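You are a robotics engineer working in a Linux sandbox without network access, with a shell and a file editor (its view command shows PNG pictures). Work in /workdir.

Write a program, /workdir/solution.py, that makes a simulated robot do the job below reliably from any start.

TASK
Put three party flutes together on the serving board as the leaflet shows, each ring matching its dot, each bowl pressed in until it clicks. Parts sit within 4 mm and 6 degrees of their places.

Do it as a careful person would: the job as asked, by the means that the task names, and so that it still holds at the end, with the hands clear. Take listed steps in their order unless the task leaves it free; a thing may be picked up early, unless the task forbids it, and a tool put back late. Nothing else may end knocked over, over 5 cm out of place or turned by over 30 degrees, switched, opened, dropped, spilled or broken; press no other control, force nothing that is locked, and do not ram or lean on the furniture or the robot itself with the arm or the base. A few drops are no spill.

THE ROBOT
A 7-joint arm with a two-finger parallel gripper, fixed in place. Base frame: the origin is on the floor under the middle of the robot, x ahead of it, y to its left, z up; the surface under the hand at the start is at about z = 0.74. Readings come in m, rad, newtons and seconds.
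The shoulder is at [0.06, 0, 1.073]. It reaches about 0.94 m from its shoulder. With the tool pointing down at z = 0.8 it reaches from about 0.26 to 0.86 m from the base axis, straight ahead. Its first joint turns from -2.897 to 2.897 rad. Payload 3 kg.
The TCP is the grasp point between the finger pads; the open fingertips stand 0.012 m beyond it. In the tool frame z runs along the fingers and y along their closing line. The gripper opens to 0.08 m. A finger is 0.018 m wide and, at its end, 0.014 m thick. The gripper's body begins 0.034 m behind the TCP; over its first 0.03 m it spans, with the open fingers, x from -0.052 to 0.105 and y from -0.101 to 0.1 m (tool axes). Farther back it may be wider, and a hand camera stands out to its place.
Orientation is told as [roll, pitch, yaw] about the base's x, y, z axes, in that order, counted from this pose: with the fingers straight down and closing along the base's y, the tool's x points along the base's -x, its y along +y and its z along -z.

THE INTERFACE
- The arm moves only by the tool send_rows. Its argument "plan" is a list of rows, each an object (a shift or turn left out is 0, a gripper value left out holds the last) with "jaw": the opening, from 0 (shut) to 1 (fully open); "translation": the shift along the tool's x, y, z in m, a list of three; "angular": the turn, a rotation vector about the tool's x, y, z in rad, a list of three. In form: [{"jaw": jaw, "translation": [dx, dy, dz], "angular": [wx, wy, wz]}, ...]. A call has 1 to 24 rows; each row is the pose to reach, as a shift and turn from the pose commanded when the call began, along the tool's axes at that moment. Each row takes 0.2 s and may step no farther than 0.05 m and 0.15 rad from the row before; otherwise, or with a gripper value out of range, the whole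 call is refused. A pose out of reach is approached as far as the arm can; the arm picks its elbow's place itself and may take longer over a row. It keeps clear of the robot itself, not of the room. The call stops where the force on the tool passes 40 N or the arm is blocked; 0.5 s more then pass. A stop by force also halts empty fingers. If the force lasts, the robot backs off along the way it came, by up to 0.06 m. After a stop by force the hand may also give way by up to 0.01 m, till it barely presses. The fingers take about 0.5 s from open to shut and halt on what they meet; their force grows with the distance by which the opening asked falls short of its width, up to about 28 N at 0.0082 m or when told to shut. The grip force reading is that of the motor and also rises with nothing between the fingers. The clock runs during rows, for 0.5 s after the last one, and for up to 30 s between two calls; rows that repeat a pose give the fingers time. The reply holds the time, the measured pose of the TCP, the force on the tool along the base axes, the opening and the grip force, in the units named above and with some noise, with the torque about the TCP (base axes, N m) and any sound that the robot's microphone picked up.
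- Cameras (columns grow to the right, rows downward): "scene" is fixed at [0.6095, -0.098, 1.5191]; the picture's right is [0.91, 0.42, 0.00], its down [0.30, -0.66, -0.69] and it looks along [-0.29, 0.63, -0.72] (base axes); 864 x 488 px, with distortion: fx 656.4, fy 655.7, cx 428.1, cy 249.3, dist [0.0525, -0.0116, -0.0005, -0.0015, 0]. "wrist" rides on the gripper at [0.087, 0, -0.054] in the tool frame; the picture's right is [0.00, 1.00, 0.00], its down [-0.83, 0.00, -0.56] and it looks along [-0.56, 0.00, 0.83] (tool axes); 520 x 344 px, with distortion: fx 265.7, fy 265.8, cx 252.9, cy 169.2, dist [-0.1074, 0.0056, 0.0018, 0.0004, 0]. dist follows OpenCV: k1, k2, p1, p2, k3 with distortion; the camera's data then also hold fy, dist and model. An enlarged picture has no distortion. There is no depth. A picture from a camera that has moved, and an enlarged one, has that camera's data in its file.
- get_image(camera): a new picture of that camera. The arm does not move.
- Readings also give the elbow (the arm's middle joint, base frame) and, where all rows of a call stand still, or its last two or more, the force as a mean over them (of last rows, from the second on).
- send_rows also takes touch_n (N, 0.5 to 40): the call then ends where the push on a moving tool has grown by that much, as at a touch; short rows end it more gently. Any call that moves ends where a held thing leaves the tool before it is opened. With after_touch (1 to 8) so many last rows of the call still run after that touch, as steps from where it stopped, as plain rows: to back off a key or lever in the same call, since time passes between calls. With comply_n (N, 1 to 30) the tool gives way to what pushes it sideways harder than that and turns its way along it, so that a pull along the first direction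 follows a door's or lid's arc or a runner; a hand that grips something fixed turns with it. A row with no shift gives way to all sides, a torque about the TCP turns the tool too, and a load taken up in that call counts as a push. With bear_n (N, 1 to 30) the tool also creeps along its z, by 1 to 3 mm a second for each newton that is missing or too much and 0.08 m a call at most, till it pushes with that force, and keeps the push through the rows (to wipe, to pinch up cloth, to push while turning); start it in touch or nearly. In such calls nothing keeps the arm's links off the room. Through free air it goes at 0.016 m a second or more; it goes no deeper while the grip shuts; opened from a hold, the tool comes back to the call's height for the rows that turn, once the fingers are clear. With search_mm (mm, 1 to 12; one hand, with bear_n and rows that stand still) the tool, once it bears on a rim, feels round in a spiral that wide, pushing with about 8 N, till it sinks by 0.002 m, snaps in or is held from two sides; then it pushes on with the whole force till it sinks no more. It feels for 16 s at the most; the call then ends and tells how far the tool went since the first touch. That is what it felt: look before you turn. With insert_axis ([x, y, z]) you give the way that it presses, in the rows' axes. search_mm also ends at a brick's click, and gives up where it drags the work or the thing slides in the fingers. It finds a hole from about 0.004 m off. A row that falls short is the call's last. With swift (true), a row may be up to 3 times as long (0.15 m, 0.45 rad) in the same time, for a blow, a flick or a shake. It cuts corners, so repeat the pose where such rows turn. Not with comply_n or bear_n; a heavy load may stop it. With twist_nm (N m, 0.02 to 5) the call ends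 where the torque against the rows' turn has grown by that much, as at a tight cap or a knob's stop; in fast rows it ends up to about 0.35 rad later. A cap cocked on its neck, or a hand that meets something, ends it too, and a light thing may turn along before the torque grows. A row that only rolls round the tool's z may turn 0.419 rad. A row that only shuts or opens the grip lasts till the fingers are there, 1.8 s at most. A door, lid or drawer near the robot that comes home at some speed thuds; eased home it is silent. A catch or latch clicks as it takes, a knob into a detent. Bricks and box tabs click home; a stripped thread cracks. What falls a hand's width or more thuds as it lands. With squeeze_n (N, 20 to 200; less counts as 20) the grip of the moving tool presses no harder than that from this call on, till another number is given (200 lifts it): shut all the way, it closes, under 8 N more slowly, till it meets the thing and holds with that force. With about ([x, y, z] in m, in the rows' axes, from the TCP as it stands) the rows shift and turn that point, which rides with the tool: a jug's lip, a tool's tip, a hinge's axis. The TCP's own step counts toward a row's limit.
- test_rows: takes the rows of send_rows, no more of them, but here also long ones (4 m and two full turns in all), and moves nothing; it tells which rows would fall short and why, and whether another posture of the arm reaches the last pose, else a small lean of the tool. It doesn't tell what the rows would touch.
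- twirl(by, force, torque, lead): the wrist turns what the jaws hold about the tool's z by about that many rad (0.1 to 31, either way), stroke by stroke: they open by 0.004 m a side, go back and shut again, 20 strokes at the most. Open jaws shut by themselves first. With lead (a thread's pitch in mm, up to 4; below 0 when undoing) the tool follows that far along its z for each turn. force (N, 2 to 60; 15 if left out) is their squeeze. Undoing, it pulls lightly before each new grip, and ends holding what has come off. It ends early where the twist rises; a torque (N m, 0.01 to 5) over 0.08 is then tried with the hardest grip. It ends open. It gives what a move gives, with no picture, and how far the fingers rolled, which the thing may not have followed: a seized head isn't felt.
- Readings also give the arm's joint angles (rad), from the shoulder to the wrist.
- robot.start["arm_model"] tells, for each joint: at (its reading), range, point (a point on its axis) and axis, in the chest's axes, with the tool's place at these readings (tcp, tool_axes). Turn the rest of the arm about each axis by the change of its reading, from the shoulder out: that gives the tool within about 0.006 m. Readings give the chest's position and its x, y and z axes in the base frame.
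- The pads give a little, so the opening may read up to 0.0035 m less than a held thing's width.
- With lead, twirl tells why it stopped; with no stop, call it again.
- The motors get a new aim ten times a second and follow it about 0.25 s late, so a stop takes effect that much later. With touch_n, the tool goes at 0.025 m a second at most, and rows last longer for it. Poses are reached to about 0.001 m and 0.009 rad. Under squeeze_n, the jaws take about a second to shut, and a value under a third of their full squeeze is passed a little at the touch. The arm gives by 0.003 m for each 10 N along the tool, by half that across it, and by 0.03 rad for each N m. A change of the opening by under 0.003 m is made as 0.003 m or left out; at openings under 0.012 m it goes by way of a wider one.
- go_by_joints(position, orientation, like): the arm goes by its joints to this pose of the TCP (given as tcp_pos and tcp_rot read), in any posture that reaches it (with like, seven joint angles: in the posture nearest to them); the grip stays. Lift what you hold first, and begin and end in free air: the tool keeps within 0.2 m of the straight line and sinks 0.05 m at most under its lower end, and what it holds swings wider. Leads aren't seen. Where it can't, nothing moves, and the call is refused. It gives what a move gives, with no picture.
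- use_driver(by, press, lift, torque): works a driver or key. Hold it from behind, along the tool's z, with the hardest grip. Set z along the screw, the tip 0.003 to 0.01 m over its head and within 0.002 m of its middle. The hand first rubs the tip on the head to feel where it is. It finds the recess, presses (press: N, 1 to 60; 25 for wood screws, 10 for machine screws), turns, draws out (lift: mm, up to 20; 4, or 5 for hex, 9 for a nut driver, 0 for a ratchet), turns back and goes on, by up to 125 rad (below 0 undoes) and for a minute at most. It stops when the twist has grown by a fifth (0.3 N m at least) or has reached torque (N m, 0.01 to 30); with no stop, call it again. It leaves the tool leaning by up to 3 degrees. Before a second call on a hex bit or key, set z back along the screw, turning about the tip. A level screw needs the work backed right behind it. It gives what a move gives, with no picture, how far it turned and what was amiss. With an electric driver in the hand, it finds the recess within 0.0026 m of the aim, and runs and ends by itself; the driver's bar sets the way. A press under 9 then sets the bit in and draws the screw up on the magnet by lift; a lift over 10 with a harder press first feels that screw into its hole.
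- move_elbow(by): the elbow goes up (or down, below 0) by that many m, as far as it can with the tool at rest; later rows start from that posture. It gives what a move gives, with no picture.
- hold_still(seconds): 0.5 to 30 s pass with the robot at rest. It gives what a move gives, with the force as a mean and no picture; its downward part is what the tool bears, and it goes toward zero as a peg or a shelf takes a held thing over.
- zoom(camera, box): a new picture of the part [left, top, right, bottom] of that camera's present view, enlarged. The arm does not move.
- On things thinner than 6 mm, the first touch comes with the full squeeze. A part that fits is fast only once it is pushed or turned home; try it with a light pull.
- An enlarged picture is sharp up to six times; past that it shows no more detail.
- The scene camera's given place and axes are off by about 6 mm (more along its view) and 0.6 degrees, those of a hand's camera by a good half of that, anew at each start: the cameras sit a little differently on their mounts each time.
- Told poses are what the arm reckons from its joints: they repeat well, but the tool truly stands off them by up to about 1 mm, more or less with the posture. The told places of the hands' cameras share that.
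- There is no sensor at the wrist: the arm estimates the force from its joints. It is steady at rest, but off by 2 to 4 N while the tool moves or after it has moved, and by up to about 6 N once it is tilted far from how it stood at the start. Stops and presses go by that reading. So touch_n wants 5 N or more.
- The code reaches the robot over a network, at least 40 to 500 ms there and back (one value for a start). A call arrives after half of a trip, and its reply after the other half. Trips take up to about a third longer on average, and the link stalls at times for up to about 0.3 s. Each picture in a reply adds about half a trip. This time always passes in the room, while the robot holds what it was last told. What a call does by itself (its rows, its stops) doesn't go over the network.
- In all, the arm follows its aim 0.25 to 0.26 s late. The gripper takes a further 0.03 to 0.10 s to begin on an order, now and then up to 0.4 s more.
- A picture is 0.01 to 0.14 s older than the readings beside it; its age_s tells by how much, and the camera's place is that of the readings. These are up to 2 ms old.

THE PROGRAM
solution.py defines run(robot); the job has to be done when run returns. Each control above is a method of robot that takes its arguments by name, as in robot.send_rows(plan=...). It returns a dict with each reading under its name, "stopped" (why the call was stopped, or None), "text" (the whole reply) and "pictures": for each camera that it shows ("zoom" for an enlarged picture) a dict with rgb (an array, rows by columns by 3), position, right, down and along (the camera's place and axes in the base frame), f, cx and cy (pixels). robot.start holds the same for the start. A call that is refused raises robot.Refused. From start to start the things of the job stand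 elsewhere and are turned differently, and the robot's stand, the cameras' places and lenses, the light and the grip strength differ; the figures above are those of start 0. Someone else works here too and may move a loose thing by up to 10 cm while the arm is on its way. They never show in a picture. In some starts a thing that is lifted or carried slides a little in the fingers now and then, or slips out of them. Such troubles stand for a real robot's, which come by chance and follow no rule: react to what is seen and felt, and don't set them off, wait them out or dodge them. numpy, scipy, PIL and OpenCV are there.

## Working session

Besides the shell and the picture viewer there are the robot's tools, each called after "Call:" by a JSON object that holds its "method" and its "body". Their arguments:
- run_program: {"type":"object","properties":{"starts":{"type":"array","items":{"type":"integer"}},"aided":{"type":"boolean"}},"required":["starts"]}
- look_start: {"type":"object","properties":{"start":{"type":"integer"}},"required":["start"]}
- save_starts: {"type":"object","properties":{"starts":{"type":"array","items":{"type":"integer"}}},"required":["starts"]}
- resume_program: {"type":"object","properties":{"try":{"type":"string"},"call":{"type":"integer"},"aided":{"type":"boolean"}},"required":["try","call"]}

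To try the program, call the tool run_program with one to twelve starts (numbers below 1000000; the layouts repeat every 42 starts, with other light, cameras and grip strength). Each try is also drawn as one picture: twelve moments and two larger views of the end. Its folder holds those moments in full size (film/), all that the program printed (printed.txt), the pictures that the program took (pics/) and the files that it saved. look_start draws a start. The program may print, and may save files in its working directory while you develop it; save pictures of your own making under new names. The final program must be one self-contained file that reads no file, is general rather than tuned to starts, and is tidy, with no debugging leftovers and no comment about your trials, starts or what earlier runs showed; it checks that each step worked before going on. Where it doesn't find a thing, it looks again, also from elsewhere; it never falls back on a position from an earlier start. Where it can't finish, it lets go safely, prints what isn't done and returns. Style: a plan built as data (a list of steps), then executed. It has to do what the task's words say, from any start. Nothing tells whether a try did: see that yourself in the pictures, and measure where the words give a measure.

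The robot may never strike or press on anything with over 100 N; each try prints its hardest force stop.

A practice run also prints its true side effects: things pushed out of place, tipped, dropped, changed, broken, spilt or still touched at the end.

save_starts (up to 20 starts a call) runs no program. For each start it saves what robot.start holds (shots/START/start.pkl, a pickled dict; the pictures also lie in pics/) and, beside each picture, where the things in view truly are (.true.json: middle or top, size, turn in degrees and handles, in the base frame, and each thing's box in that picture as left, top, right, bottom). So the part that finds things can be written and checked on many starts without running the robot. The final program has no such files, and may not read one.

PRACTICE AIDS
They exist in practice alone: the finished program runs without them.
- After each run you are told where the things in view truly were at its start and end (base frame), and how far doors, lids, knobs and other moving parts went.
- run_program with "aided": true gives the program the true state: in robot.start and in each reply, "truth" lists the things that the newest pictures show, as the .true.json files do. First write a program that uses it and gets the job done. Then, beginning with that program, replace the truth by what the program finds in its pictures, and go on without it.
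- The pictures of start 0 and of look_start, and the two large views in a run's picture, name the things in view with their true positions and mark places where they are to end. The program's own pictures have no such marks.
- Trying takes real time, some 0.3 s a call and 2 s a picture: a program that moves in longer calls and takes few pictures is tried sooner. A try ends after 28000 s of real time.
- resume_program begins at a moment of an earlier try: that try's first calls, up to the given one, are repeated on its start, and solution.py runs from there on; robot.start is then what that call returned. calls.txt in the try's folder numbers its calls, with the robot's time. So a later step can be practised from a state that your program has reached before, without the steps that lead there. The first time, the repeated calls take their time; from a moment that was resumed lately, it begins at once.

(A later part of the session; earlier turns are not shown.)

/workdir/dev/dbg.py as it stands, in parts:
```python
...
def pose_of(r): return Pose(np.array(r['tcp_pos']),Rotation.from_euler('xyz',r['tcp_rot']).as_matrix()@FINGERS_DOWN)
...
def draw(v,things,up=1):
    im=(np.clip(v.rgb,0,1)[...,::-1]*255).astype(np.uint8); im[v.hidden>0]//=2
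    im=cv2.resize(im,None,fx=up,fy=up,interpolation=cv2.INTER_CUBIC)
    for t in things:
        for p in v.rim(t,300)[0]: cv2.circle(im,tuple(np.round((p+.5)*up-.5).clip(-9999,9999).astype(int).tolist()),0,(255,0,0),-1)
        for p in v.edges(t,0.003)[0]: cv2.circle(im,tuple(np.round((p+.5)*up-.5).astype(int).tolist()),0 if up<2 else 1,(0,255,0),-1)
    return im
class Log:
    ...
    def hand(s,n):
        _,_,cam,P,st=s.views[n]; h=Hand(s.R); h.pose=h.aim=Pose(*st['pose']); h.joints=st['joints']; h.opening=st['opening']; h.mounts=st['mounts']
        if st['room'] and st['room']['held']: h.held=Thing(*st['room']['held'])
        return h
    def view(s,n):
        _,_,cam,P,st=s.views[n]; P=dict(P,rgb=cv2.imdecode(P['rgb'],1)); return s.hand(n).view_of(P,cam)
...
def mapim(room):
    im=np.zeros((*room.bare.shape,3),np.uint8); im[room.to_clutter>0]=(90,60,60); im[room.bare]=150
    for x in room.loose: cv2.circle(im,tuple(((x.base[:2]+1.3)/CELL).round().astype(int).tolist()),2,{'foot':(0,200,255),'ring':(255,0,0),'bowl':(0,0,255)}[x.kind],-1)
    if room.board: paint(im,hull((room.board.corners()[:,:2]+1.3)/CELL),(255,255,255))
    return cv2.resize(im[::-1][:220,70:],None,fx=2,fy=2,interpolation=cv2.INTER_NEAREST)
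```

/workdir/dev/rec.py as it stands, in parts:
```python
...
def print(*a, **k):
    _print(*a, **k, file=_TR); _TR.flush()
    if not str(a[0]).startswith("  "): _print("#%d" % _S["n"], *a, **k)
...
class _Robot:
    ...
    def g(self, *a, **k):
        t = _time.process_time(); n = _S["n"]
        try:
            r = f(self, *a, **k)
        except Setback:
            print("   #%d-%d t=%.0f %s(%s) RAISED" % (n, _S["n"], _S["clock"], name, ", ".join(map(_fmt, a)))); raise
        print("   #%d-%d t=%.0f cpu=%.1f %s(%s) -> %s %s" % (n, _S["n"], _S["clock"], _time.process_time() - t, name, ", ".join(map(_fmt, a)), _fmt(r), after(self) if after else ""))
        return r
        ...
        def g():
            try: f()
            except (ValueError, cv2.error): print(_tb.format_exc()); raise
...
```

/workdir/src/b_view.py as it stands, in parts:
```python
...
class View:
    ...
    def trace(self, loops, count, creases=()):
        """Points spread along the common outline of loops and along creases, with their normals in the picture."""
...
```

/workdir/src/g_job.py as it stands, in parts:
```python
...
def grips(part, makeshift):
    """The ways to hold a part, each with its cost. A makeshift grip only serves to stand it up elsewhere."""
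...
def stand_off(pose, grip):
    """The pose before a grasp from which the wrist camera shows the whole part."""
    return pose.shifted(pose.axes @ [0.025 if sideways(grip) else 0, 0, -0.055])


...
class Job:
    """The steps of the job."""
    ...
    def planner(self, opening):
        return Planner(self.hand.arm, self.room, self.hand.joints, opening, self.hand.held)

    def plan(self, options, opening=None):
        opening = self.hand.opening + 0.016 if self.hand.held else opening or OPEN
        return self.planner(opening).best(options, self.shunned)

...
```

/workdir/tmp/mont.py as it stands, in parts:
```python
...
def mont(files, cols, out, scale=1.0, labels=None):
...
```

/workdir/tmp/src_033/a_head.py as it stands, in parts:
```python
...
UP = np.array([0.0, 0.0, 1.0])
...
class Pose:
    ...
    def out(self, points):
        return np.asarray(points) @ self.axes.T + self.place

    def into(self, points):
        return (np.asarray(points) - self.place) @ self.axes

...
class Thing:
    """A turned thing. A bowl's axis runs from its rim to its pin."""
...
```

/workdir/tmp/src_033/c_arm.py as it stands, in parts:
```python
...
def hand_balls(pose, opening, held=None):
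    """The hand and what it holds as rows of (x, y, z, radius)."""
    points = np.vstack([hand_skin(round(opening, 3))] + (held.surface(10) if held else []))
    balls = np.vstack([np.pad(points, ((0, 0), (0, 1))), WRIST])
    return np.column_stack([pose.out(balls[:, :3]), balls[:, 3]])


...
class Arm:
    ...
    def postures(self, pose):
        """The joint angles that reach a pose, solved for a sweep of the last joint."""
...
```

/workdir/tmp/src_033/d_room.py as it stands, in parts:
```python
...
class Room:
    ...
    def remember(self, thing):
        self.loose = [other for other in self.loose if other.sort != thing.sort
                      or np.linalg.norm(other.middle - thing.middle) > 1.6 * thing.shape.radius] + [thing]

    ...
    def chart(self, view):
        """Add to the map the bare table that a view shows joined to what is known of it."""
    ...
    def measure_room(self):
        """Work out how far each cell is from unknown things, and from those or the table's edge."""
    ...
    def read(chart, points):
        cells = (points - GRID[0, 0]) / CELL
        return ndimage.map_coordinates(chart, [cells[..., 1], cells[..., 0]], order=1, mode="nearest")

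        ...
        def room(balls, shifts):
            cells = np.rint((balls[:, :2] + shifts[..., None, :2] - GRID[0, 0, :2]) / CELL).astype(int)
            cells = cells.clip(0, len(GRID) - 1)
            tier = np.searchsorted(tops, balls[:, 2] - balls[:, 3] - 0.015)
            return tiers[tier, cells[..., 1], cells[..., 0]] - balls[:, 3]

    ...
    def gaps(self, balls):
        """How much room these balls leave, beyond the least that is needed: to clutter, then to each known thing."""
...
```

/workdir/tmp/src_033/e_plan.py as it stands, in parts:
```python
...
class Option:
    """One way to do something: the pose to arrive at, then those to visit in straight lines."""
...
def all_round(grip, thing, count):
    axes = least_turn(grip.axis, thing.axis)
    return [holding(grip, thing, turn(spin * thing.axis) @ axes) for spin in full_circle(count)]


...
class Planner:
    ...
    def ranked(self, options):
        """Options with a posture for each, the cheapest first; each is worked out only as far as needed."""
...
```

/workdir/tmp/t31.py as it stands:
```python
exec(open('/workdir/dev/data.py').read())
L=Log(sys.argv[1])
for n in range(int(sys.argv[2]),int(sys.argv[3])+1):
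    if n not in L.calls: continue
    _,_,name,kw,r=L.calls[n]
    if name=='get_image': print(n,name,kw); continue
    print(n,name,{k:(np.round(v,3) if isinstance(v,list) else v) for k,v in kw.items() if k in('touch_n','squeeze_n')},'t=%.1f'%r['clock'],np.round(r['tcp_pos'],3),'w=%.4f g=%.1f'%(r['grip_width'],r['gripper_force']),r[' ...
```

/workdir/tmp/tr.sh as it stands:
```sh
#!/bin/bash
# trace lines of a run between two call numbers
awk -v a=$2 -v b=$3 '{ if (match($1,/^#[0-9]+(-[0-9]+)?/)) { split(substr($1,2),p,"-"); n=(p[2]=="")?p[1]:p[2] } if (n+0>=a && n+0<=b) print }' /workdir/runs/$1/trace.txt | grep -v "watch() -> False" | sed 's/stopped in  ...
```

Call:
{"method": "run_program", "body": {"starts": [141,142,143,144,145,146,147,148,149,150,151,152]}}

```text
start 141: the program ran to its end; ended at 458 s after 309 calls; force stops 0; side effects: none; picture: runs/035_start141/film.png
truly, at the start (base frame, m): 
truly, at the end (base frame, m): serving board middle [0.568, 0.058, 0.749], turned -86.0 degrees; flute foot middle [0.583, -0.03, 0.768], turned 84.0 degrees; red marker ring middle [0.571, 0.146, 0.765], turned -106.0 degrees; flute foot middle [0.572, 0.145, 0.768], turned 173.0 degrees; teal marker ring middle [0.577, 0.058, 0.765], turned 116.0 degrees; flute foot middle [0.578, 0.057, 0.768], turned -34.0 degrees; purple marker ring middle [0.583, -0.029, 0.765], turned 35.0 degrees; flute bowl middle [0.578, 0.057, 0.848], turned -160.0 degrees; flute bowl middle [0.572, 0.145, 0.848], turned 171.0 degrees; flute bowl middle [0.583, -0.03, 0.848], turned -166.0 degrees; flute leaflet middle [0.903, 0.141, 0.873], turned -99.0 degrees
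#35 put the foot at the red dot: the foot is not as it was seen
#78 put the foot at the teal dot: the foot left the fingers
#309 The three flutes are put together.
#309 END calls=309 clock=458 cpu=73

start 142: the program ran to its end; ended at 444 s after 289 calls; force stops 1, the hardest at 90 N; side effects: none; picture: runs/035_start142/film.png
truly, at the start (base frame, m): serving board middle [0.58, 0.131, 0.749], turned 101.0 degrees; flute foot middle [0.473, 0.44, 0.756], turned -171.0 degrees; red marker ring middle [0.506, 0.314, 0.745], turned -173.0 degrees; flute foot middle [0.687, 0.455, 0.756], turned -112.0 degrees; teal marker ring middle [0.725, 0.237, 0.745], turned 110.0 degrees; flute foot middle [0.615, 0.343, 0.756], turned 40.0 degrees; purple marker ring middle [0.613, -0.059, 0.745], turned 50.0 degrees; flute bowl middle [0.429, 0.028, 0.816], turned -69.0 degrees; flute bowl middle [0.511, -0.104, 0.816], turned -69.0 degrees; flute bowl middle [0.69, -0.085, 0.816], turned -61.0 degrees; e-shaped letter middle [0.64, -0.374, 0.794], turned -90.0 degrees; s-shaped letter middle [0.64, -0.45, 0.794], turned 90.0 degrees; r-shaped letter middle [0.64, -0.526, 0.795], turned -90.0 degrees
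truly, at the end (base frame, m): serving board middle [0.58, 0.131, 0.749], turned 101.0 degrees; flute foot middle [0.552, 0.216, 0.768], turned 150.0 degrees; red marker ring middle [0.588, 0.043, 0.765], turned 178.0 degrees; flute foot middle [0.588, 0.043, 0.768], turned -31.0 degrees; teal marker ring middle [0.571, 0.128, 0.765], turned 53.0 degrees; flute foot middle [0.571, 0.128, 0.768], turned 18.0 degrees; purple marker ring middle [0.553, 0.216, 0.765], turned 140.0 degrees; flute bowl middle [0.571, 0.128, 0.848], turned 72.0 degrees; flute bowl middle [0.552, 0.216, 0.848], turned 120.0 degrees; flute bowl middle [0.588, 0.043, 0.848], turned -172.0 degrees; flute leaflet middle [0.918, 0.126, 0.873], turned -93.0 degrees
#84 put the foot at the red dot: the foot is not as it was seen
#289 The three flutes are put together.
#289 END calls=289 clock=444 cpu=71

start 143: the program ran to its end; ended at 539 s after 312 calls; force stops 0; side effects: none; picture: runs/035_start143/film.png
truly, at the start (base frame, m): 
truly, at the end (base frame, m): serving board middle [0.594, 0.089, 0.749], turned -90.0 degrees; flute foot middle [0.603, 0.176, 0.768], turned -131.0 degrees; red marker ring middle [0.602, 0.175, 0.765], turned -91.0 degrees; flute foot middle [0.603, 0.088, 0.768], turned 106.0 degrees; teal marker ring middle [0.603, 0.087, 0.765], turned -38.0 degrees; flute foot middle [0.604, 0.0, 0.768], turned 166.0 degrees; purple marker ring middle [0.603, -0.001, 0.765], turned 31.0 degrees; flute bowl middle [0.603, 0.088, 0.848], turned 171.0 degrees; flute bowl middle [0.603, 0.176, 0.848], turned 160.0 degrees; flute bowl middle [0.604, 0.0, 0.848], turned -108.0 degrees; flute leaflet middle [0.928, 0.092, 0.873], turned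 -99.0 degrees
#116 put the ring at the red dot: the ring left the fingers
#312 The three flutes are put together.
#312 END calls=312 clock=538 cpu=70

start 144: the program ran to its end; ended at 528 s after 279 calls; force stops 0; side effects: none; picture: runs/035_start144/film.png
truly, at the start (base frame, m): 
truly, at the end (base frame, m): serving board middle [0.427, -0.037, 0.749], turned 14.0 degrees; flute foot middle [0.509, -0.006, 0.768], turned 76.0 degrees; red marker ring middle [0.339, -0.05, 0.765], turned 126.0 degrees; flute foot middle [0.339, -0.049, 0.768], turned 94.0 degrees; teal marker ring middle [0.425, -0.027, 0.765], turned -77.0 degrees; flute foot middle [0.425, -0.028, 0.768], turned -89.0 degrees; purple marker ring middle [0.51, -0.006, 0.765], turned -121.0 degrees; flute bowl middle [0.509, -0.006, 0.848], turned 175.0 degrees; flute bowl middle [0.425, -0.028, 0.848], turned -116.0 degrees; flute bowl middle [0.339, -0.049, 0.848], turned -130.0 degrees; flute leaflet middle [0.829, 0.024, 0.873], turned -89.0 degrees
#279 The three flutes are put together.
#279 END calls=279 clock=527 cpu=73

start 145: the program ran to its end; ended at 1389 s after 698 calls; force stops 0; side effects: none; picture: runs/035_start145/film.png
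truly, at the start (base frame, m): serving board middle [0.311, 0.474, 0.749], turned -152.0 degrees; flute foot middle [0.214, 0.601, 0.756], turned 147.0 degrees; red marker ring middle [0.386, 0.331, 0.745], turned 102.0 degrees; flute foot middle [0.32, 0.76, 0.756], turned -31.0 degrees; teal marker ring middle [0.499, 0.436, 0.745], turned -84.0 degrees; flute foot middle [0.167, 0.729, 0.756], turned -141.0 degrees; purple marker ring middle [0.63, 0.471, 0.745], turned 11.0 degrees; flute bowl middle [0.457, 0.365, 0.816], turned -32.0 degrees; flute bowl middle [0.518, 0.262, 0.816], turned -68.0 degrees; flute bowl middle [0.545, 0.525, 0.816], turned -68.0 degrees
truly, at the end (base frame, m): serving board middle [0.311, 0.474, 0.749], turned -152.0 degrees; flute foot middle [0.394, 0.506, 0.768], turned 139.0 degrees; red marker ring middle [0.394, 0.505, 0.765], turned 117.0 degrees; flute foot middle [0.293, 0.843, 0.756], turned -29.0 degrees; teal marker ring middle [0.316, 0.465, 0.765], turned -76.0 degrees; flute foot middle [0.316, 0.465, 0.768], turned -171.0 degrees; purple marker ring middle [0.63, 0.471, 0.745], turned 11.0 degrees; flute bowl middle [0.394, 0.506, 0.848], turned 163.0 degrees; flute bowl middle [0.316, 0.465, 0.848], turned 170.0 degrees; flute bowl middle [0.545, 0.525, 0.816], turned -68.0 degrees; flute leaflet middle [0.57, 0.757, 0.873], turned -45.0 degrees
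ple dot: the foot cannot be got at
#229 put the foot at the purple dot: the foot cannot be got at
#239 put the foot at the purple dot: the foot cannot be got at
#249 put the foot at the purple dot: the foot cannot be got at
#259 put the foot at the purple dot: the foot cannot be got at
#293 put the foot at the purple dot: the foot cannot be got at
#304 put the foot at the purple dot: the foot cannot be got at
#314 put the foot at the purple dot: the foot cannot be got at
#324 put the foot at the purple dot: the foot cannot be got at
#334 put the foot at the purple dot: the foot cannot be got at
#344 put the foot at the purple dot: the foot cannot be got at
#354 put the foot at the purple dot: the foot cannot be got at
#364 put the foot at the purple dot: the foot cannot be got at
#417 put the foot at the purple dot: the foot cannot be got at
#429 put the foot at the purple dot: the foot cannot be got at
#439 put the foot at the purple dot: the foot cannot be got at
#449 put the foot at the purple dot: the foot cannot be got at
#459 put the foot at the purple dot: the foot cannot be got at
#469 put the foot at the purple dot: the foot cannot be got at
#479 put the foot at the purple dot: the foot cannot be got at
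#489 put the foot at the purple dot: the foot cannot be got at
#533 put the foot at the purple dot: the foot cannot be got at
#553 put the foot at the purple dot: the foot cannot be got at
#563 put the foot at the purple dot: the foot cannot be got at
#573 put the foot at the purple dot: the foot cannot be got at
#583 put the foot at the purple dot: the foot cannot be got at
#593 put the foot at the purple dot: the foot cannot be got at
#603 put the foot at the purple dot: the foot cannot be got at
#613 put the foot at the purple dot: the foot cannot be got at
#627 put the foot at the purple dot: the foot cannot be got at
#637 put the foot at the purple dot: the foot cannot be got at
#647 put the foot at the purple dot: the foot cannot be got at
#657 put the foot at the purple dot: the foot cannot be got at
#667 put the foot at the purple dot: the foot cannot be got at
#677 put the foot at the purple dot: the foot cannot be got at
#687 put the foot at the purple dot: the foot cannot be got at
#697 put the foot at the purple dot: the foot cannot be got at
#698 Not done: put the foot at the purple dot; put the ring at the purple dot; put the bowl at the purple dot; press the bowl at the purple dot till it clicks
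#698 END calls=698 clock=1389 cpu=276

start 146: the program ran to its end; ended at 422 s after 273 calls; force stops 0; side effects: none; picture: runs/035_start146/film.png
truly, at the start (base frame, m): 
truly, at the end (base frame, m): serving board middle [0.398, 0.561, 0.749], turned -46.0 degrees; flute foot middle [0.467, 0.506, 0.768], turned 59.0 degrees; red marker ring middle [0.343, 0.631, 0.765], turned -33.0 degrees; flute foot middle [0.405, 0.568, 0.768], turned -139.0 degrees; teal marker ring middle [0.405, 0.568, 0.765], turned -28.0 degrees; flute foot middle [0.343, 0.631, 0.768], turned 44.0 degrees; purple marker ring middle [0.467, 0.505, 0.765], turned 172.0 degrees; flute bowl middle [0.405, 0.568, 0.848], turned 132.0 degrees; flute bowl middle [0.343, 0.631, 0.848], turned 162.0 degrees; flute bowl middle [0.467, 0.506, 0.848], turned -92.0 degrees; flute leaflet middle [0.682, 0.776, 0.873], turned -49.0 degrees
#273 The three flutes are put together.
#273 END calls=273 clock=421 cpu=62

start 147: the program ran to its end; ended at 675 s after 364 calls; force stops 0; side effects: none; picture: runs/035_start147/film.png
truly, at the start (base frame, m): 
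truly, at the end (base frame, m): serving board middle [0.398, 0.062, 0.749], turned 21.0 degrees; flute foot middle [0.395, 0.072, 0.768], turned 97.0 degrees; red marker ring middle [0.313, 0.042, 0.765], turned -17.0 degrees; flute foot middle [0.312, 0.041, 0.768], turned -16.0 degrees; teal marker ring middle [0.394, 0.073, 0.765], turned -145.0 degrees; flute foot middle [0.477, 0.104, 0.768], turned -80.0 degrees; purple marker ring middle [0.477, 0.104, 0.765], turned -103.0 degrees; flute bowl middle [0.395, 0.072, 0.848], turned 120.0 degrees; flute bowl middle [0.312, 0.041, 0.848], turned 127.0 degrees; flute bowl middle [0.477, 0.104, 0.848], turned 126.0 degrees
#70 put the foot at the teal dot: the foot is not as it was seen
#256 put the bowl at the teal dot: a part had to be put elsewhere first
#301 put the bowl at the red dot: the bowl is not where it was seen
#323 put the bowl at the red dot: a part had to be put elsewhere first
#364 The three flutes are put together.
#364 END calls=364 clock=675 cpu=118

start 148: the program ran to its end; ended at 501 s after 310 calls; force stops 0; side effects: none; picture: runs/035_start148/film.png
truly, at the start (base frame, m): serving board middle [0.266, 0.472, 0.749], turned -135.0 degrees; flute foot middle [0.155, 0.794, 0.756], turned 58.0 degrees; red marker ring middle [0.434, 0.673, 0.745], turned 99.0 degrees; flute foot middle [0.213, 0.642, 0.756], turned -34.0 degrees; teal marker ring middle [0.169, 0.521, 0.745], turned -135.0 degrees; flute foot middle [0.321, 0.677, 0.756], turned 21.0 degrees; purple marker ring middle [0.128, 0.479, 0.745], turned 62.0 degrees; flute bowl middle [0.484, 0.501, 0.816], turned -33.0 degrees; flute bowl middle [0.539, 0.309, 0.816], turned -65.0 degrees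; flute bowl middle [0.578, 0.423, 0.816], turned -60.0 degrees; e-shaped letter middle [0.752, 0.223, 0.794], turned -45.0 degrees; s-shaped letter middle [0.806, 0.17, 0.794], turned 135.0 degrees
truly, at the end (base frame, m): serving board middle [0.266, 0.472, 0.749], turned -135.0 degrees; flute foot middle [0.212, 0.402, 0.768], turned -79.0 degrees; red marker ring middle [0.336, 0.528, 0.765], turned 83.0 degrees; flute foot middle [0.274, 0.465, 0.768], turned -53.0 degrees; teal marker ring middle [0.274, 0.465, 0.765], turned -173.0 degrees; flute foot middle [0.336, 0.527, 0.768], turned -2.0 degrees; purple marker ring middle [0.211, 0.402, 0.765], turned 25.0 degrees; flute bowl middle [0.212, 0.402, 0.848], turned -105.0 degrees; flute bowl middle [0.336, 0.527, 0.848], turned -91.0 degrees; flute bowl middle [0.274, 0.465, 0.848], turned -102.0 degrees
#38 put the foot at the red dot: the foot left the fingers
#71 put the foot at the teal dot: the foot is not as it was seen
#114 put the foot at the purple dot: the foot left the fingers
#310 The three flutes are put together.
#310 END calls=310 clock=500 cpu=74

start 149: the program ran to its end; ended at 475 s after 308 calls; force stops 0; side effects: none; picture: runs/035_start149/film.png
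truly, at the start (base frame, m): serving board middle [0.4, 0.477, 0.749], turned -45.0 degrees; flute foot middle [0.234, 0.389, 0.756], turned 82.0 degrees; red marker ring middle [0.422, 0.608, 0.745], turned -140.0 degrees; flute foot middle [0.162, 0.544, 0.756], turned 125.0 degrees; teal marker ring middle [0.428, 0.708, 0.745], turned 28.0 degrees; flute foot middle [0.338, 0.73, 0.756], turned -172.0 degrees; purple marker ring middle [0.55, 0.534, 0.745], turned 9.0 degrees; flute bowl middle [0.374, 0.308, 0.816], turned -69.0 degrees; flute bowl middle [0.547, 0.271, 0.816], turned -54.0 degrees; flute bowl middle [0.592, 0.42, 0.816], turned -39.0 degrees
truly, at the end (base frame, m): serving board middle [0.4, 0.477, 0.749], turned -45.0 degrees; flute foot middle [0.407, 0.483, 0.768], turned 36.0 degrees; red marker ring middle [0.344, 0.547, 0.765], turned 150.0 degrees; flute foot middle [0.344, 0.547, 0.768], turned 94.0 degrees; teal marker ring middle [0.407, 0.483, 0.765], turned 163.0 degrees; flute foot middle [0.47, 0.423, 0.768], turned -89.0 degrees; purple marker ring middle [0.47, 0.423, 0.765], turned 68.0 degrees; flute bowl middle [0.407, 0.483, 0.848], turned 144.0 degrees; flute bowl middle [0.344, 0.547, 0.848], turned -165.0 degrees; flute bowl middle [0.47, 0.423, 0.848], turned -81.0 degrees; flute leaflet middle [0.684, 0.694, 0.873], turned -40.0 degrees
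#54 put the foot at the teal dot: the foot is not as it was seen
#308 The three flutes are put together.
#308 END calls=308 clock=474 cpu=67

start 150: the program ran to its end; ended at 455 s after 293 calls; force stops 0; side effects: none; picture: runs/035_start150/film.png
truly, at the start (base frame, m): 
truly, at the end (base frame, m): serving board middle [0.384, -0.044, 0.749], turned 179.0 degrees; flute foot middle [0.297, -0.053, 0.768], turned 132.0 degrees; red marker ring middle [0.472, -0.056, 0.765], turned 87.0 degrees; flute foot middle [0.473, -0.056, 0.768], turned -4.0 degrees; teal marker ring middle [0.384, -0.055, 0.765], turned 74.0 degrees; flute foot middle [0.385, -0.054, 0.768], turned -47.0 degrees; purple marker ring middle [0.297, -0.053, 0.765], turned 4.0 degrees; flute bowl middle [0.473, -0.056, 0.848], turned -159.0 degrees; flute bowl middle [0.385, -0.054, 0.848], turned -165.0 degrees; flute bowl middle [0.297, -0.053, 0.848], turned -174.0 degrees
#74 put the foot at the teal dot: the foot is not as it was seen
#78 put the foot at the teal dot: something has been moved
#293 The three flutes are put together.
#293 END calls=293 clock=454 cpu=82

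start 151: the program ran to its end; ended at 498 s after 303 calls; force stops 0; side effects: none; picture: runs/035_start151/film.png
truly, at the start (base frame, m): 
truly, at the end (base frame, m): serving board middle [0.523, 0.063, 0.749], turned -96.0 degrees; flute foot middle [0.534, 0.062, 0.768], turned 161.0 degrees; red marker ring middle [0.542, 0.15, 0.765], turned -148.0 degrees; flute foot middle [0.524, -0.024, 0.768], turned 179.0 degrees; teal marker ring middle [0.534, 0.062, 0.765], turned 75.0 degrees; flute foot middle [0.543, 0.15, 0.768], turned -121.0 degrees; purple marker ring middle [0.524, -0.024, 0.765], turned -92.0 degrees; flute bowl middle [0.543, 0.15, 0.848], turned 164.0 degrees; flute bowl middle [0.524, -0.024, 0.848], turned -160.0 degrees; flute bowl middle [0.534, 0.062, 0.848], turned 172.0 degrees; flute leaflet middle [0.865, 0.002, 0.873], turned -85.0 degrees
#87 put the foot at the purple dot: the foot left the fingers
#126 put the ring at the red dot: the ring left the fingers
#303 The three flutes are put together.
#303 END calls=303 clock=497 cpu=75

start 152: the program ran to its end; ended at 484 s after 302 calls; force stops 0; side effects: none; picture: runs/035_start152/film.png
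truly, at the start (base frame, m): serving board middle [0.331, 0.388, 0.749], turned -77.0 degrees; flute foot middle [0.202, 0.61, 0.756], turned 75.0 degrees; red marker ring middle [0.598, 0.538, 0.745], turned -39.0 degrees; flute foot middle [0.372, 0.629, 0.756], turned -118.0 degrees; teal marker ring middle [0.497, 0.488, 0.745], turned -91.0 degrees; flute foot middle [0.244, 0.718, 0.756], turned -166.0 degrees; purple marker ring middle [0.538, 0.448, 0.745], turned -73.0 degrees; flute bowl middle [0.511, 0.3, 0.816], turned -69.0 degrees; flute bowl middle [0.65, 0.27, 0.816], turned -37.0 degrees; flute bowl middle [0.642, 0.384, 0.816], turned -50.0 degrees
truly, at the end (base frame, m): serving board middle [0.331, 0.388, 0.749], turned -77.0 degrees; flute foot middle [0.321, 0.475, 0.768], turned 61.0 degrees; red marker ring middle [0.321, 0.475, 0.765], turned 0.0 degrees; flute foot middle [0.341, 0.39, 0.768], turned 159.0 degrees; teal marker ring middle [0.342, 0.39, 0.765], turned -98.0 degrees; flute foot middle [0.361, 0.305, 0.768], turned 126.0 degrees; purple marker ring middle [0.362, 0.305, 0.765], turned -51.0 degrees; flute bowl middle [0.341, 0.39, 0.848], turned -28.0 degrees; flute bowl middle [0.321, 0.475, 0.848], turned 151.0 degrees; flute bowl middle [0.361, 0.305, 0.848], turned -101.0 degrees
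#112 put the ring at the red dot: the ring is not as it was seen
#302 The three flutes are put together.
#302 END calls=302 clock=483 cpu=66
```

```bash
cd /workdir && cp -r src tmp/src_035; grep -n "stop=" runs/035_start142/trace.txt | grep -v "changed by as much\|snap" | cut -c1-300; N=$(grep "stop=" runs/035_start142/trace.txt | grep -v "changed by as much\|snap" | head -1 | awk '{print substr($1,2)}'); python3 tmp/t31.py 035_start142 $((N-7)) $((N+4)) | cut -c1-170; tmp/tr.sh 035_start142 $((N-20)) $((N+5)) 170 | tail -9; python3 - <<EOF
exec(open('dev/data.py').read())
L=Log('035_start145'); w=[k for k in sorted(L.views) if k>120 and L.views[k][2]=='wrist'][:2]
ims=[]
for n in w:
    r=L.room(n); v=L.view(n); ims.append(draw(v,r.loose,1))
r=L.room(w[-1]); r.loose.append(Thing('foot','gold',np.array([0.293,0.843,0.74]),UP)); print(r.read(r.to_clutter,r.loose[-1].base[None]))
ims.append(mapim(r)); mont(ims,3,'tmp/a.png',labels=w+['map'])
EOF
```

```text
25:      #43 stop=stopped in row 1: the force on the tool passed its limit at 90 N (the readings are from after the stop); the commanded pose is now the measured one heard=None F=[-0.7, 0.0, 1.9]
36 send_rows {} t=70.8 [0.473 0.439 0.962] w=0.0800 g=0.0 [0.5, 1.0, 1.2] None None 
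37 get_image {'camera': 'scene'}
38 get_image {'camera': 'wrist'}
39 send_rows {} t=73.2 [0.473 0.439 0.82 ] w=0.0400 g=0.1 [0.5, -0.6, 0.5] None None 
40 get_image {'camera': 'wrist'}
41 send_rows {'touch_n': 14} t=76.5 [0.473 0.44  0.767] w=0.0400 g=0.0 [0.3, 0.9, 0.8] None None 
42 send_rows {'touch_n': 14} t=77.3 [0.473 0.439 0.765] w=0.0400 g=0.0 [0.9, 1.5, 1.7] None None 
43 send_rows {'squeeze_n': 100} t=78.2 [0.474 0.44  0.765] w=0.0160 g=42.2 [-0.7, 0.0, 1.9] stopped in row 1: the force on the tool passed its limit at 90 N (the readings
44 send_rows {'squeeze_n': 100} t=79.1 [0.474 0.44  0.765] w=0.0160 g=42.5 [-0.4, 0.1, 0.5] None None 
45 send_rows {} t=80.5 [0.473 0.44  0.796] w=0.0160 g=42.1 [-0.5, -0.2, 0.0] None None 
46 send_rows {} t=83.5 [0.554 0.215 0.8  ] w=0.0160 g=42.1 [0.9, 0.3, -0.1] None None 
47 get_image {'camera': 'scene'}
bowl/pink@[0.4287 0.0284 0.7398]^[0. 0. 1.]
bowl/pink@[ 0.5111 -0.1032  0.7398]^[0. 0. 1.]
bowl/pink@[ 0.693  -0.0815  0.7398]^[0. 0. 1.]
ring/red@[0.5058 0.3144 0.7398]^[0. 0. 1.]
ring/purple@[ 0.613  -0.0591  0.7398]^[0. 0. 1.]
#34-34 t=56 cpu=1.2 plan([504], 0.0400) -> Route(joints=False n=11 rise=3 z=[ 0.  0. -1.]) 
#43 stop=row 1: the force on the tool passed its limit at 90 N (the readings are from after the stop); the commanded pose is now the measured one heard=None F=[-0.7, 0.0,
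#34-44 t=79 cpu=2.2 pick([3 foot], [7 foot]) -> True w=0.0160 q=[ 0.85  0.67 -0.03  1.97  0.03  0.51 -2.61]
#44-44 t=79 cpu=0.4 plan([48]) -> Route(joints=False n=10 rise=2 z=[-0.  0. -1.]) 
[0.0465]
```

View /workdir/tmp/a.png

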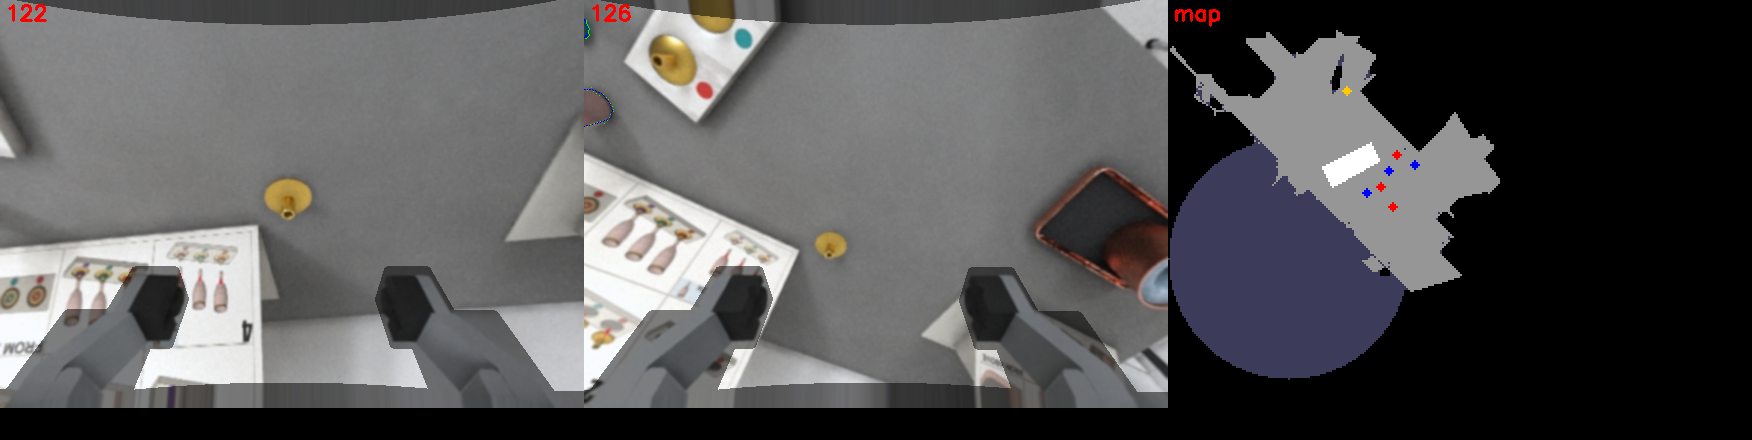

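```bash
cd /workdir && cat > tmp/t41.py <<'EOF'
exec(open('dev/data.py').read())
import re
for f in sorted(glob.glob('runs/*/trace.txt')):
    t=open(f).read()
    for m in re.finditer(r'#(\d+) stop=.*passed its limit at (\d+) N',t):
        try: L=Log(f.split('/')[1])
        except Exception as e: print(f,m[2]); continue
        n=int(m[1]); r=L.calls[n][4]; p=[L.calls[k][4] for k in range(n-1,max(n-4,0),-1) if 'grip_width' in L.calls[k][4]][0]
        print(f.split('/')[1],n,m[2],'N',L.calls[n][3],'w %.4f->%.4f g=%.0f dt=%.1f'%(p['grip_width'],r['grip_width'],r['gripper_force'],r['clock']-p['clock']),p['tcp_pos'],p['tcp_rot'],'d',(1000*pose_of(p).into(r['tcp_pos'])).round(1))
EOF
python3 tmp/t41.py
```

```text
016_start33 1696 62 N {} w 0.0799->0.0799 g=0 dt=3.7 [0.6101, 0.0036, 0.9762] [0.241, 0.323, 1.475] d [-28.9 -24.7  71.9]
016_start33 1702 66 N {} w 0.0799->0.0799 g=0 dt=3.7 [0.6099, 0.0034, 0.9745] [0.239, 0.334, 1.473] d [-28.5 -23.6  70.3]
016_start33 1708 50 N {} w 0.0799->0.0799 g=0 dt=3.7 [0.6101, 0.0033, 0.9754] [0.242, 0.332, 1.468] d [-28.1 -22.3  71.8]
016_start33 1714 47 N {} w 0.0799->0.0799 g=0 dt=3.5 [0.6099, 0.0038, 0.975] [0.237, 0.333, 1.475] d [-27.3 -22.2  71.6]
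016_start33 1720 66 N {} w 0.0799->0.0799 g=0 dt=3.6 [0.6101, 0.0048, 0.9752] [0.236, 0.333, 1.473] d [-27.9 -23.6  71.6]
016_start33 1726 43 N {} w 0.0799->0.0799 g=0 dt=3.5 [0.6097, 0.0038, 0.9753] [0.239, 0.336, 1.475] d [-28.  -21.3  71.3]
016_start33 1732 48 N {} w 0.0799->0.0799 g=0 dt=3.7 [0.6102, 0.0027, 0.9751] [0.243, 0.326, 1.475] d [-28.5 -22.4  71.1]
016_start33 1738 49 N {} w 0.0799->0.0799 g=0 dt=3.6 [0.6102, 0.0027, 0.9747] [0.239, 0.328, 1.475] d [-28.1 -22.   70.8]
016_start33 1744 50 N {} w 0.0799->0.0799 g=0 dt=3.7 [0.6087, 0.0034, 0.9746] [0.234, 0.333, 1.466] d [-28.5 -25.3  69.8]
016_start33 1750 40 N {} w 0.0799->0.0799 g=0 dt=3.2 [0.6097, 0.0041, 0.975] [0.239, 0.335, 1.47] d [-25.7 -18.5  72.6]
016_start33 1756 61 N {} w 0.0799->0.0799 g=0 dt=4.0 [0.6097, 0.003, 0.9768] [0.236, 0.326, 1.468] d [-30.  -23.9  72.1]
016_start33 1762 58 N {} w 0.0799->0.0799 g=0 dt=3.7 [0.6098, 0.0028, 0.9777] [0.241, 0.321, 1.469] d [-29.3 -24.4  73.4]
016_start33 1768 54 N {} w 0.0799->0.0799 g=0 dt=3.7 [0.6093, 0.0038, 0.975] [0.234, 0.335, 1.468] d [-28.8 -24.5  70.5]
016_start33 1774 50 N {} w 0.0799->0.0799 g=0 dt=3.6 [0.609, 0.0042, 0.975] [0.232, 0.337, 1.467] d [-29.2 -24.1  70.5]
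016_start33 1780 40 N {} w 0.0799->0.0799 g=0 dt=3.4 [0.6102, 0.0039, 0.9749] [0.237, 0.333, 1.47] d [-25.9 -17.4  72.5]
016_start33 1786 63 N {} w 0.0799->0.0799 g=0 dt=4.0 [0.6104, 0.0033, 0.9755] [0.242, 0.325, 1.471] d [-28.4 -23.6  71.3]
017_start56 320 40 N {} w 0.0428->0.0428 g=41 dt=1.3 [0.1301, 0.6455, 0.8679] [-2.693, -1.571, -2.546] d [ 0.7 -0.4  0. ]
020_start67 59 40 N {} w 0.0400->0.0154 g=42 dt=0.8 [0.4491, 0.2954, 0.7649] [0.0, -0.002, 2.351] d [-0.8  0.4 -0.5]
025_start108 42 40 N {} w 0.0402->0.0156 g=28 dt=0.9 [0.5377, 0.0981, 0.7651] [-0.002, 0.002, 2.351] d [ 0.   0.1 -0. ]
028_start120 366 40 N {'touch_n': 7} w 0.0441->0.0438 g=34 dt=1.1 [0.1287, 0.5907, 0.7694] [-0.031, 0.171, 3.131] d [-1.2 -0.7  2.4]
030_start26 81 40 N {} w 0.0395->0.0160 g=44 dt=1.0 [0.0797, 0.5914, 0.7652] [0.0, -0.007, 0.791] d [ 0.1 -0.1 -0.1]
030_start26 143 46 N {} w 0.0399->0.0160 g=44 dt=1.1 [0.154, 0.5184, 0.7652] [0.0, -0.002, 2.094] d [-0.1  0.1 -0.1]
035_start142 43 90 N {'squeeze_n': 100} w 0.0400->0.0160 g=42 dt=0.9 [0.4732, 0.4393, 0.7647] [0.005, -0.002, -2.876] d [ 0.7 -0.2 -0.7]
```

```bash
cd /workdir && cat > solution.py <<'EOF'
import numpy as np, re
def run(robot):
    def rows(ws,**k):
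        t=T[0]; r=robot.send_rows(plan=[{"jaw":w/0.08} for w in ws],**k); T[0]=r['clock']
        return r, r['clock']-t
    T=[robot.start['clock']]
    r,dt=rows([0],squeeze_n=100); print(r['stopped'],r['grip_width'],dt)
    for name,seq in dict(A=[([0],100)],B=[([0],20)],C=[([0.021],20),([0],20)]).items():
        for k in range(3):
            rows([0.04],squeeze_n=100); out=[]
            for ws,s in seq:
                r,dt=rows(ws,squeeze_n=s,touch_n=3); out.append((r['stopped'],r['grip_width'],r['gripper_force'],round(dt,1),r['ft_force']))
            print(name,out)
    print(r['text'])
EOF
```

```text
(no output)
```

Call:
{"method": "resume_program", "body": {"try": "035_start142", "call": 42}}

```text
start 142: the program ran to its end; ended at 105 s after 22 calls; force stops 1, the hardest at 90 N; side effects: flute foot0 is still touched; picture: runs/036_start142/film.png
truly, at the start (base frame, m): serving board middle [0.58, 0.131, 0.749], turned 101.0 degrees; flute foot middle [0.473, 0.44, 0.756], turned -171.0 degrees; red marker ring middle [0.506, 0.314, 0.745], turned -173.0 degrees; flute foot middle [0.687, 0.455, 0.756], turned -112.0 degrees; teal marker ring middle [0.725, 0.237, 0.745], turned 110.0 degrees; flute foot middle [0.615, 0.343, 0.756], turned 40.0 degrees; purple marker ring middle [0.613, -0.059, 0.745], turned 50.0 degrees; flute bowl middle [0.429, 0.028, 0.816], turned -69.0 degrees; flute bowl middle [0.511, -0.104, 0.816], turned -69.0 degrees; flute bowl middle [0.69, -0.085, 0.816], turned -61.0 degrees; e-shaped letter middle [0.64, -0.374, 0.794], turned -90.0 degrees; s-shaped letter middle [0.64, -0.45, 0.794], turned 90.0 degrees; r-shaped letter middle [0.64, -0.526, 0.795], turned -90.0 degrees
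truly, at the end (base frame, m): serving board middle [0.58, 0.131, 0.749], turned 101.0 degrees; flute foot middle [0.475, 0.439, 0.756], turned -173.0 degrees; red marker ring middle [0.506, 0.314, 0.745], turned -173.0 degrees; flute foot middle [0.687, 0.455, 0.756], turned -112.0 degrees; teal marker ring middle [0.725, 0.237, 0.745], turned 110.0 degrees; flute bowl middle [0.69, -0.085, 0.816], turned -61.0 degrees
stopped in row 1: the force on the tool passed its limit at 90 N (the readings are from after the stop); the commanded pose is now the measured one 0.016 0.9000000000000057
A [(None, 0.0158, 41.9, 1.0, [0.2, 0.0, 0.2])]
A [(None, 0.0155, 42.2, 0.9, [0.0, -0.2, 0.5])]
A [(None, 0.0152, 42.0, 1.0, [0.4, -0.2, 0.5])]
B [(None, 0.0155, 16.5, 2.6, [0.5, -0.2, 0.2])]
B [(None, 0.0155, 20.0, 2.2, [0.5, -0.1, 0.3])]
B [(None, 0.0155, 16.6, 2.5, [0.5, -0.4, 0.2])]
C [(None, 0.0215, 0.1, 1.5, [0.4, -0.2, 0.2]), (None, 0.0155, 20.6, 1.2, [0.6, -0.4, 0.2])]
C [(None, 0.0215, 0.0, 1.3, [0.5, -0.4, 0.1]), (None, 0.0155, 21.3, 1.2, [0.6, -0.1, 0.2])]
C [(None, 0.0215, 0.0, 1.4, [0.5, -0.3, 0.3]), (None, 0.0155, 21.1, 1.1, [0.7, -0.3, 0.3])]
clock: 104.9
tcp_pos: [0.474, 0.4397, 0.7657]
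tcp_rot: [0.004, 0.003, -2.876]
ft_force: [0.7, -0.3, 0.3]
mean force: [0.52, -0.26, 0.27]
torque: [-0.03, 0.07, 0.08]
grip_width: 0.0155
gripper_force: 21.1
joint angles: [0.85, 0.665, -0.033, 1.979, 0.031, 0.496, -2.609]
elbow: [0.234, 0.194, 1.2709]
joints allow a turn about the tool's z of: [5.236, -1.571]
chest position: [-0.0001, -0.0, 1.073]
chest axes: [[1.0, 0.0, 0.0], [0.0, 1.0, 0.0], [0.0, 0.0, 1.0]]
stops so far: 1, the hardest at 90 N
```

```bash
cd /workdir && cat > solution.py <<'EOF'
import numpy as np, re
def run(robot):
    rng=np.random.default_rng(0); yaw=0
    P0=np.array(robot.start['tcp_pos'])
    from scipy.spatial.transform import Rotation as R
    for name,seq in (('B+',[20,100]),('A',[100])):
        stops=[];g=[]
        for k in range(120):
            for s in seq:
                r=robot.send_rows(plan=[{"jaw":0}],squeeze_n=s)
                if r['stopped']: stops.append((k,s,re.findall(r'at (\d+) N',r['stopped']),r['grip_width']))
            g.append(r['gripper_force'])
            r=robot.send_rows(plan=[{"jaw":0.5}],squeeze_n=100)
            new=rng.uniform(0,0.4)
            A=R.from_euler('xyz',r['tcp_rot']).as_matrix()@np.diag([-1,1,-1])
            d=A.T@np.array([0,0,P0[2]-r['tcp_pos'][2]])*0.5
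            r=robot.send_rows(plan=[{"angular":[0,0,new-yaw],"translation":d.tolist()}]*2); yaw=new
        print(name,stops,np.percentile(g,[0,50]),r['tcp_pos'])
EOF
```

```text
(no output)
```

Call:
{"method": "resume_program", "body": {"try": "035_start142", "call": 42}}

```text
start 142: the program ran to its end; ended at 1046 s after 840 calls; force stops 6, the hardest at 54 N; side effects: none; picture: runs/037_start142/film.png
truly, at the start (base frame, m): serving board middle [0.58, 0.131, 0.749], turned 101.0 degrees; flute foot middle [0.473, 0.44, 0.756], turned -171.0 degrees; red marker ring middle [0.506, 0.314, 0.745], turned -173.0 degrees; flute foot middle [0.687, 0.455, 0.756], turned -112.0 degrees; teal marker ring middle [0.725, 0.237, 0.745], turned 110.0 degrees; flute foot middle [0.615, 0.343, 0.756], turned 40.0 degrees; purple marker ring middle [0.613, -0.059, 0.745], turned 50.0 degrees; flute bowl middle [0.429, 0.028, 0.816], turned -69.0 degrees; flute bowl middle [0.511, -0.104, 0.816], turned -69.0 degrees; flute bowl middle [0.69, -0.085, 0.816], turned -61.0 degrees; e-shaped letter middle [0.64, -0.374, 0.794], turned -90.0 degrees; s-shaped letter middle [0.64, -0.45, 0.794], turned 90.0 degrees; r-shaped letter middle [0.64, -0.526, 0.795], turned -90.0 degrees
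truly, at the end (base frame, m): serving board middle [0.58, 0.131, 0.749], turned 101.0 degrees; flute foot middle [0.474, 0.44, 0.756], turned -161.0 degrees; red marker ring middle [0.506, 0.314, 0.745], turned -173.0 degrees; flute foot middle [0.687, 0.455, 0.756], turned -112.0 degrees; teal marker ring middle [0.725, 0.237, 0.745], turned 110.0 degrees; flute bowl middle [0.69, -0.085, 0.816], turned -61.0 degrees
B+ [(70, 20, ['54'], 0.0158)] [41.2 42. ] [0.4735, 0.4393, 0.7646]
A [(9, 100, ['40'], 0.0215), (10, 100, ['40'], 0.016), (62, 100, ['44'], 0.016), (86, 100, ['40'], 0.0155), (102, 100, ['40'], 0.016)] [ 7.1 41.9] [0.4743, 0.4406, 0.7647]
```

```bash
cd /workdir && cat > solution.py <<'EOF'
import numpy as np, re
def run(robot):
    rng=np.random.default_rng(1); yaw=0
    P0=np.array(robot.start['tcp_pos'])
    from scipy.spatial.transform import Rotation as R
    S=dict(B=[(0,20),(0,100)],F=[(0.0145,20),(0,100)],G=[(0.018,100),(0.0145,20),(0,100)])
    stops={k:[] for k in S}; g={k:[] for k in S}
    for k in range(220):
        for name,seq in S.items():
            for w,s in seq:
                r=robot.send_rows(plan=[{"jaw":w/0.08}],squeeze_n=s)
                if r['stopped']: stops[name].append((k,w,s,re.findall(r'at (\d+) N',r['stopped']),r['grip_width']))
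                if s==20: g[name].append((r['gripper_force'],r['grip_width']))
            new=rng.uniform(0,0.4)
            A=R.from_euler('xyz',r['tcp_rot']).as_matrix()@np.diag([-1,1,-1])
            d=A.T@np.array([0,0,P0[2]-r['tcp_pos'][2]])*0.3+A.T@(P0-r['tcp_pos'])*[.5,.5,0]+[0,rng.uniform(-.0007,.0007),0]
            r=robot.send_rows(plan=[{"jaw":0.5}]*4+[{"angular":[0,0,(new-yaw)*f],"translation":d.tolist()} for f in (1/3,2/3,1,1)],squeeze_n=100); yaw=new
    for name in S: print(name,stops[name],np.percentile(g[name],[0,50,100],axis=0).tolist(),r['tcp_pos'])
EOF
```

```text
(no output)
```

Call:
{"method": "resume_program", "body": {"try": "035_start142", "call": 42}}

```text
start 142: the program ran to its end; ended at 3570 s after 2200 calls; force stops 7, the hardest at 47 N; side effects: none; picture: runs/038_start142/film.png
truly, at the start (base frame, m): serving board middle [0.58, 0.131, 0.749], turned 101.0 degrees; flute foot middle [0.473, 0.44, 0.756], turned -171.0 degrees; red marker ring middle [0.506, 0.314, 0.745], turned -173.0 degrees; flute foot middle [0.687, 0.455, 0.756], turned -112.0 degrees; teal marker ring middle [0.725, 0.237, 0.745], turned 110.0 degrees; flute foot middle [0.615, 0.343, 0.756], turned 40.0 degrees; purple marker ring middle [0.613, -0.059, 0.745], turned 50.0 degrees; flute bowl middle [0.429, 0.028, 0.816], turned -69.0 degrees; flute bowl middle [0.511, -0.104, 0.816], turned -69.0 degrees; flute bowl middle [0.69, -0.085, 0.816], turned -61.0 degrees; e-shaped letter middle [0.64, -0.374, 0.794], turned -90.0 degrees; s-shaped letter middle [0.64, -0.45, 0.794], turned 90.0 degrees; r-shaped letter middle [0.64, -0.526, 0.795], turned -90.0 degrees
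truly, at the end (base frame, m): serving board middle [0.58, 0.131, 0.749], turned 101.0 degrees; flute foot middle [0.47, 0.438, 0.756], turned -165.0 degrees; red marker ring middle [0.506, 0.314, 0.745], turned -173.0 degrees; flute foot middle [0.687, 0.455, 0.756], turned -112.0 degrees; teal marker ring middle [0.725, 0.237, 0.745], turned 110.0 degrees; flute bowl middle [0.69, -0.085, 0.816], turned -61.0 degrees
B [(82, 0, 20, ['40'], 0.0155), (96, 0, 20, ['40'], 0.016), (123, 0, 20, ['47'], 0.0155)] [[11.2, 0.0152], [16.8, 0.0158], [20.6, 0.016]] [0.4731, 0.439, 0.7647]
F [(80, 0, 100, ['40'], 0.016), (136, 0, 100, ['40'], 0.016), (206, 0.0145, 20, ['40'], 0.0155)] [[0.0, 0.0155], [0.2, 0.016], [17.4, 0.017]] [0.4731, 0.439, 0.7647]
G [(63, 0.0145, 20, ['40'], 0.0155)] [[4.1, 0.0152], [16.8, 0.0158], [20.9, 0.016]] [0.4731, 0.439, 0.7647]
```

```bash
cd /workdir && cat > tmp/t42.py <<'EOF'
exec(open('dev/data.py').read())
def job_at(L,n):
    j=Job.__new__(Job); j.hand=L.hand(n); j.room=L.room(n); j.shunned=[]; return j
L=Log('035_start145'); j=job_at(L,126); r=j.room
part=Thing('foot','gold',np.array([0.293,0.843,r.table]),UP); r.remember(part); ims=[mapim(r)]
def show():
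    P=j.planner(0.04)
    for cost,grip in grips(part,False):
        opts=[Option(cost + 0.4 * (1 + pose.axes[2, 2]), [stand_off(pose, grip), pose], part, grip) for pose in all_round(grip, part, 24)]
        ok=[np.min([r.gaps(hand_balls(p,0.04)) for p in o.poses])>0 for o in opts]; ik=[len(j.hand.arm.postures(o.poses[1]))>0 for o in opts]
        print('lean %.2f'%np.arcsin(grip.axis[0]),''.join('.hiB'[a+2*b] for a,b in zip(ok,ik)),len(list(P.ranked(opts))),j.plan(opts,0.04) is not None)
show()
for n in sorted(L.views):
    if 85<n<=126 and L.views[n][2]=='wrist': r.chart(L.view(n)); print(n,end=' ')
r.measure_room(); print(); show(); ims.append(mapim(r)); mont(ims,2,'tmp/a.png')
EOF
python3 tmp/t42.py
```

```text
lean 0.00 ........................ 0 False
lean 0.25 ........................ 0 False
lean -0.25 ........................ 0 False
lean 0.50 .....i.................. 0 False
lean -0.45 ........................ 0 False
lean 0.80 ...iiiii................ 0 False
lean 1.05 ..iii.ii................ 0 False
86 89 92 96 99 102 106 109 112 116 119 122 126 
lean 0.00 ..hh.....hhhhhhh.....hh. 0 False
lean 0.25 ..hh................hhh. 0 False
lean -0.25 ........hhhhhhhh........ 0 False
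lean 0.50 ..hhhi..............hhh. 0 False
lean -0.45 ........hhhhhhhhh....... 0 False
lean 0.80 hhhBBiii...........hhhhh 10 True
lean 1.05 ..iii.ii................ 0 False
```

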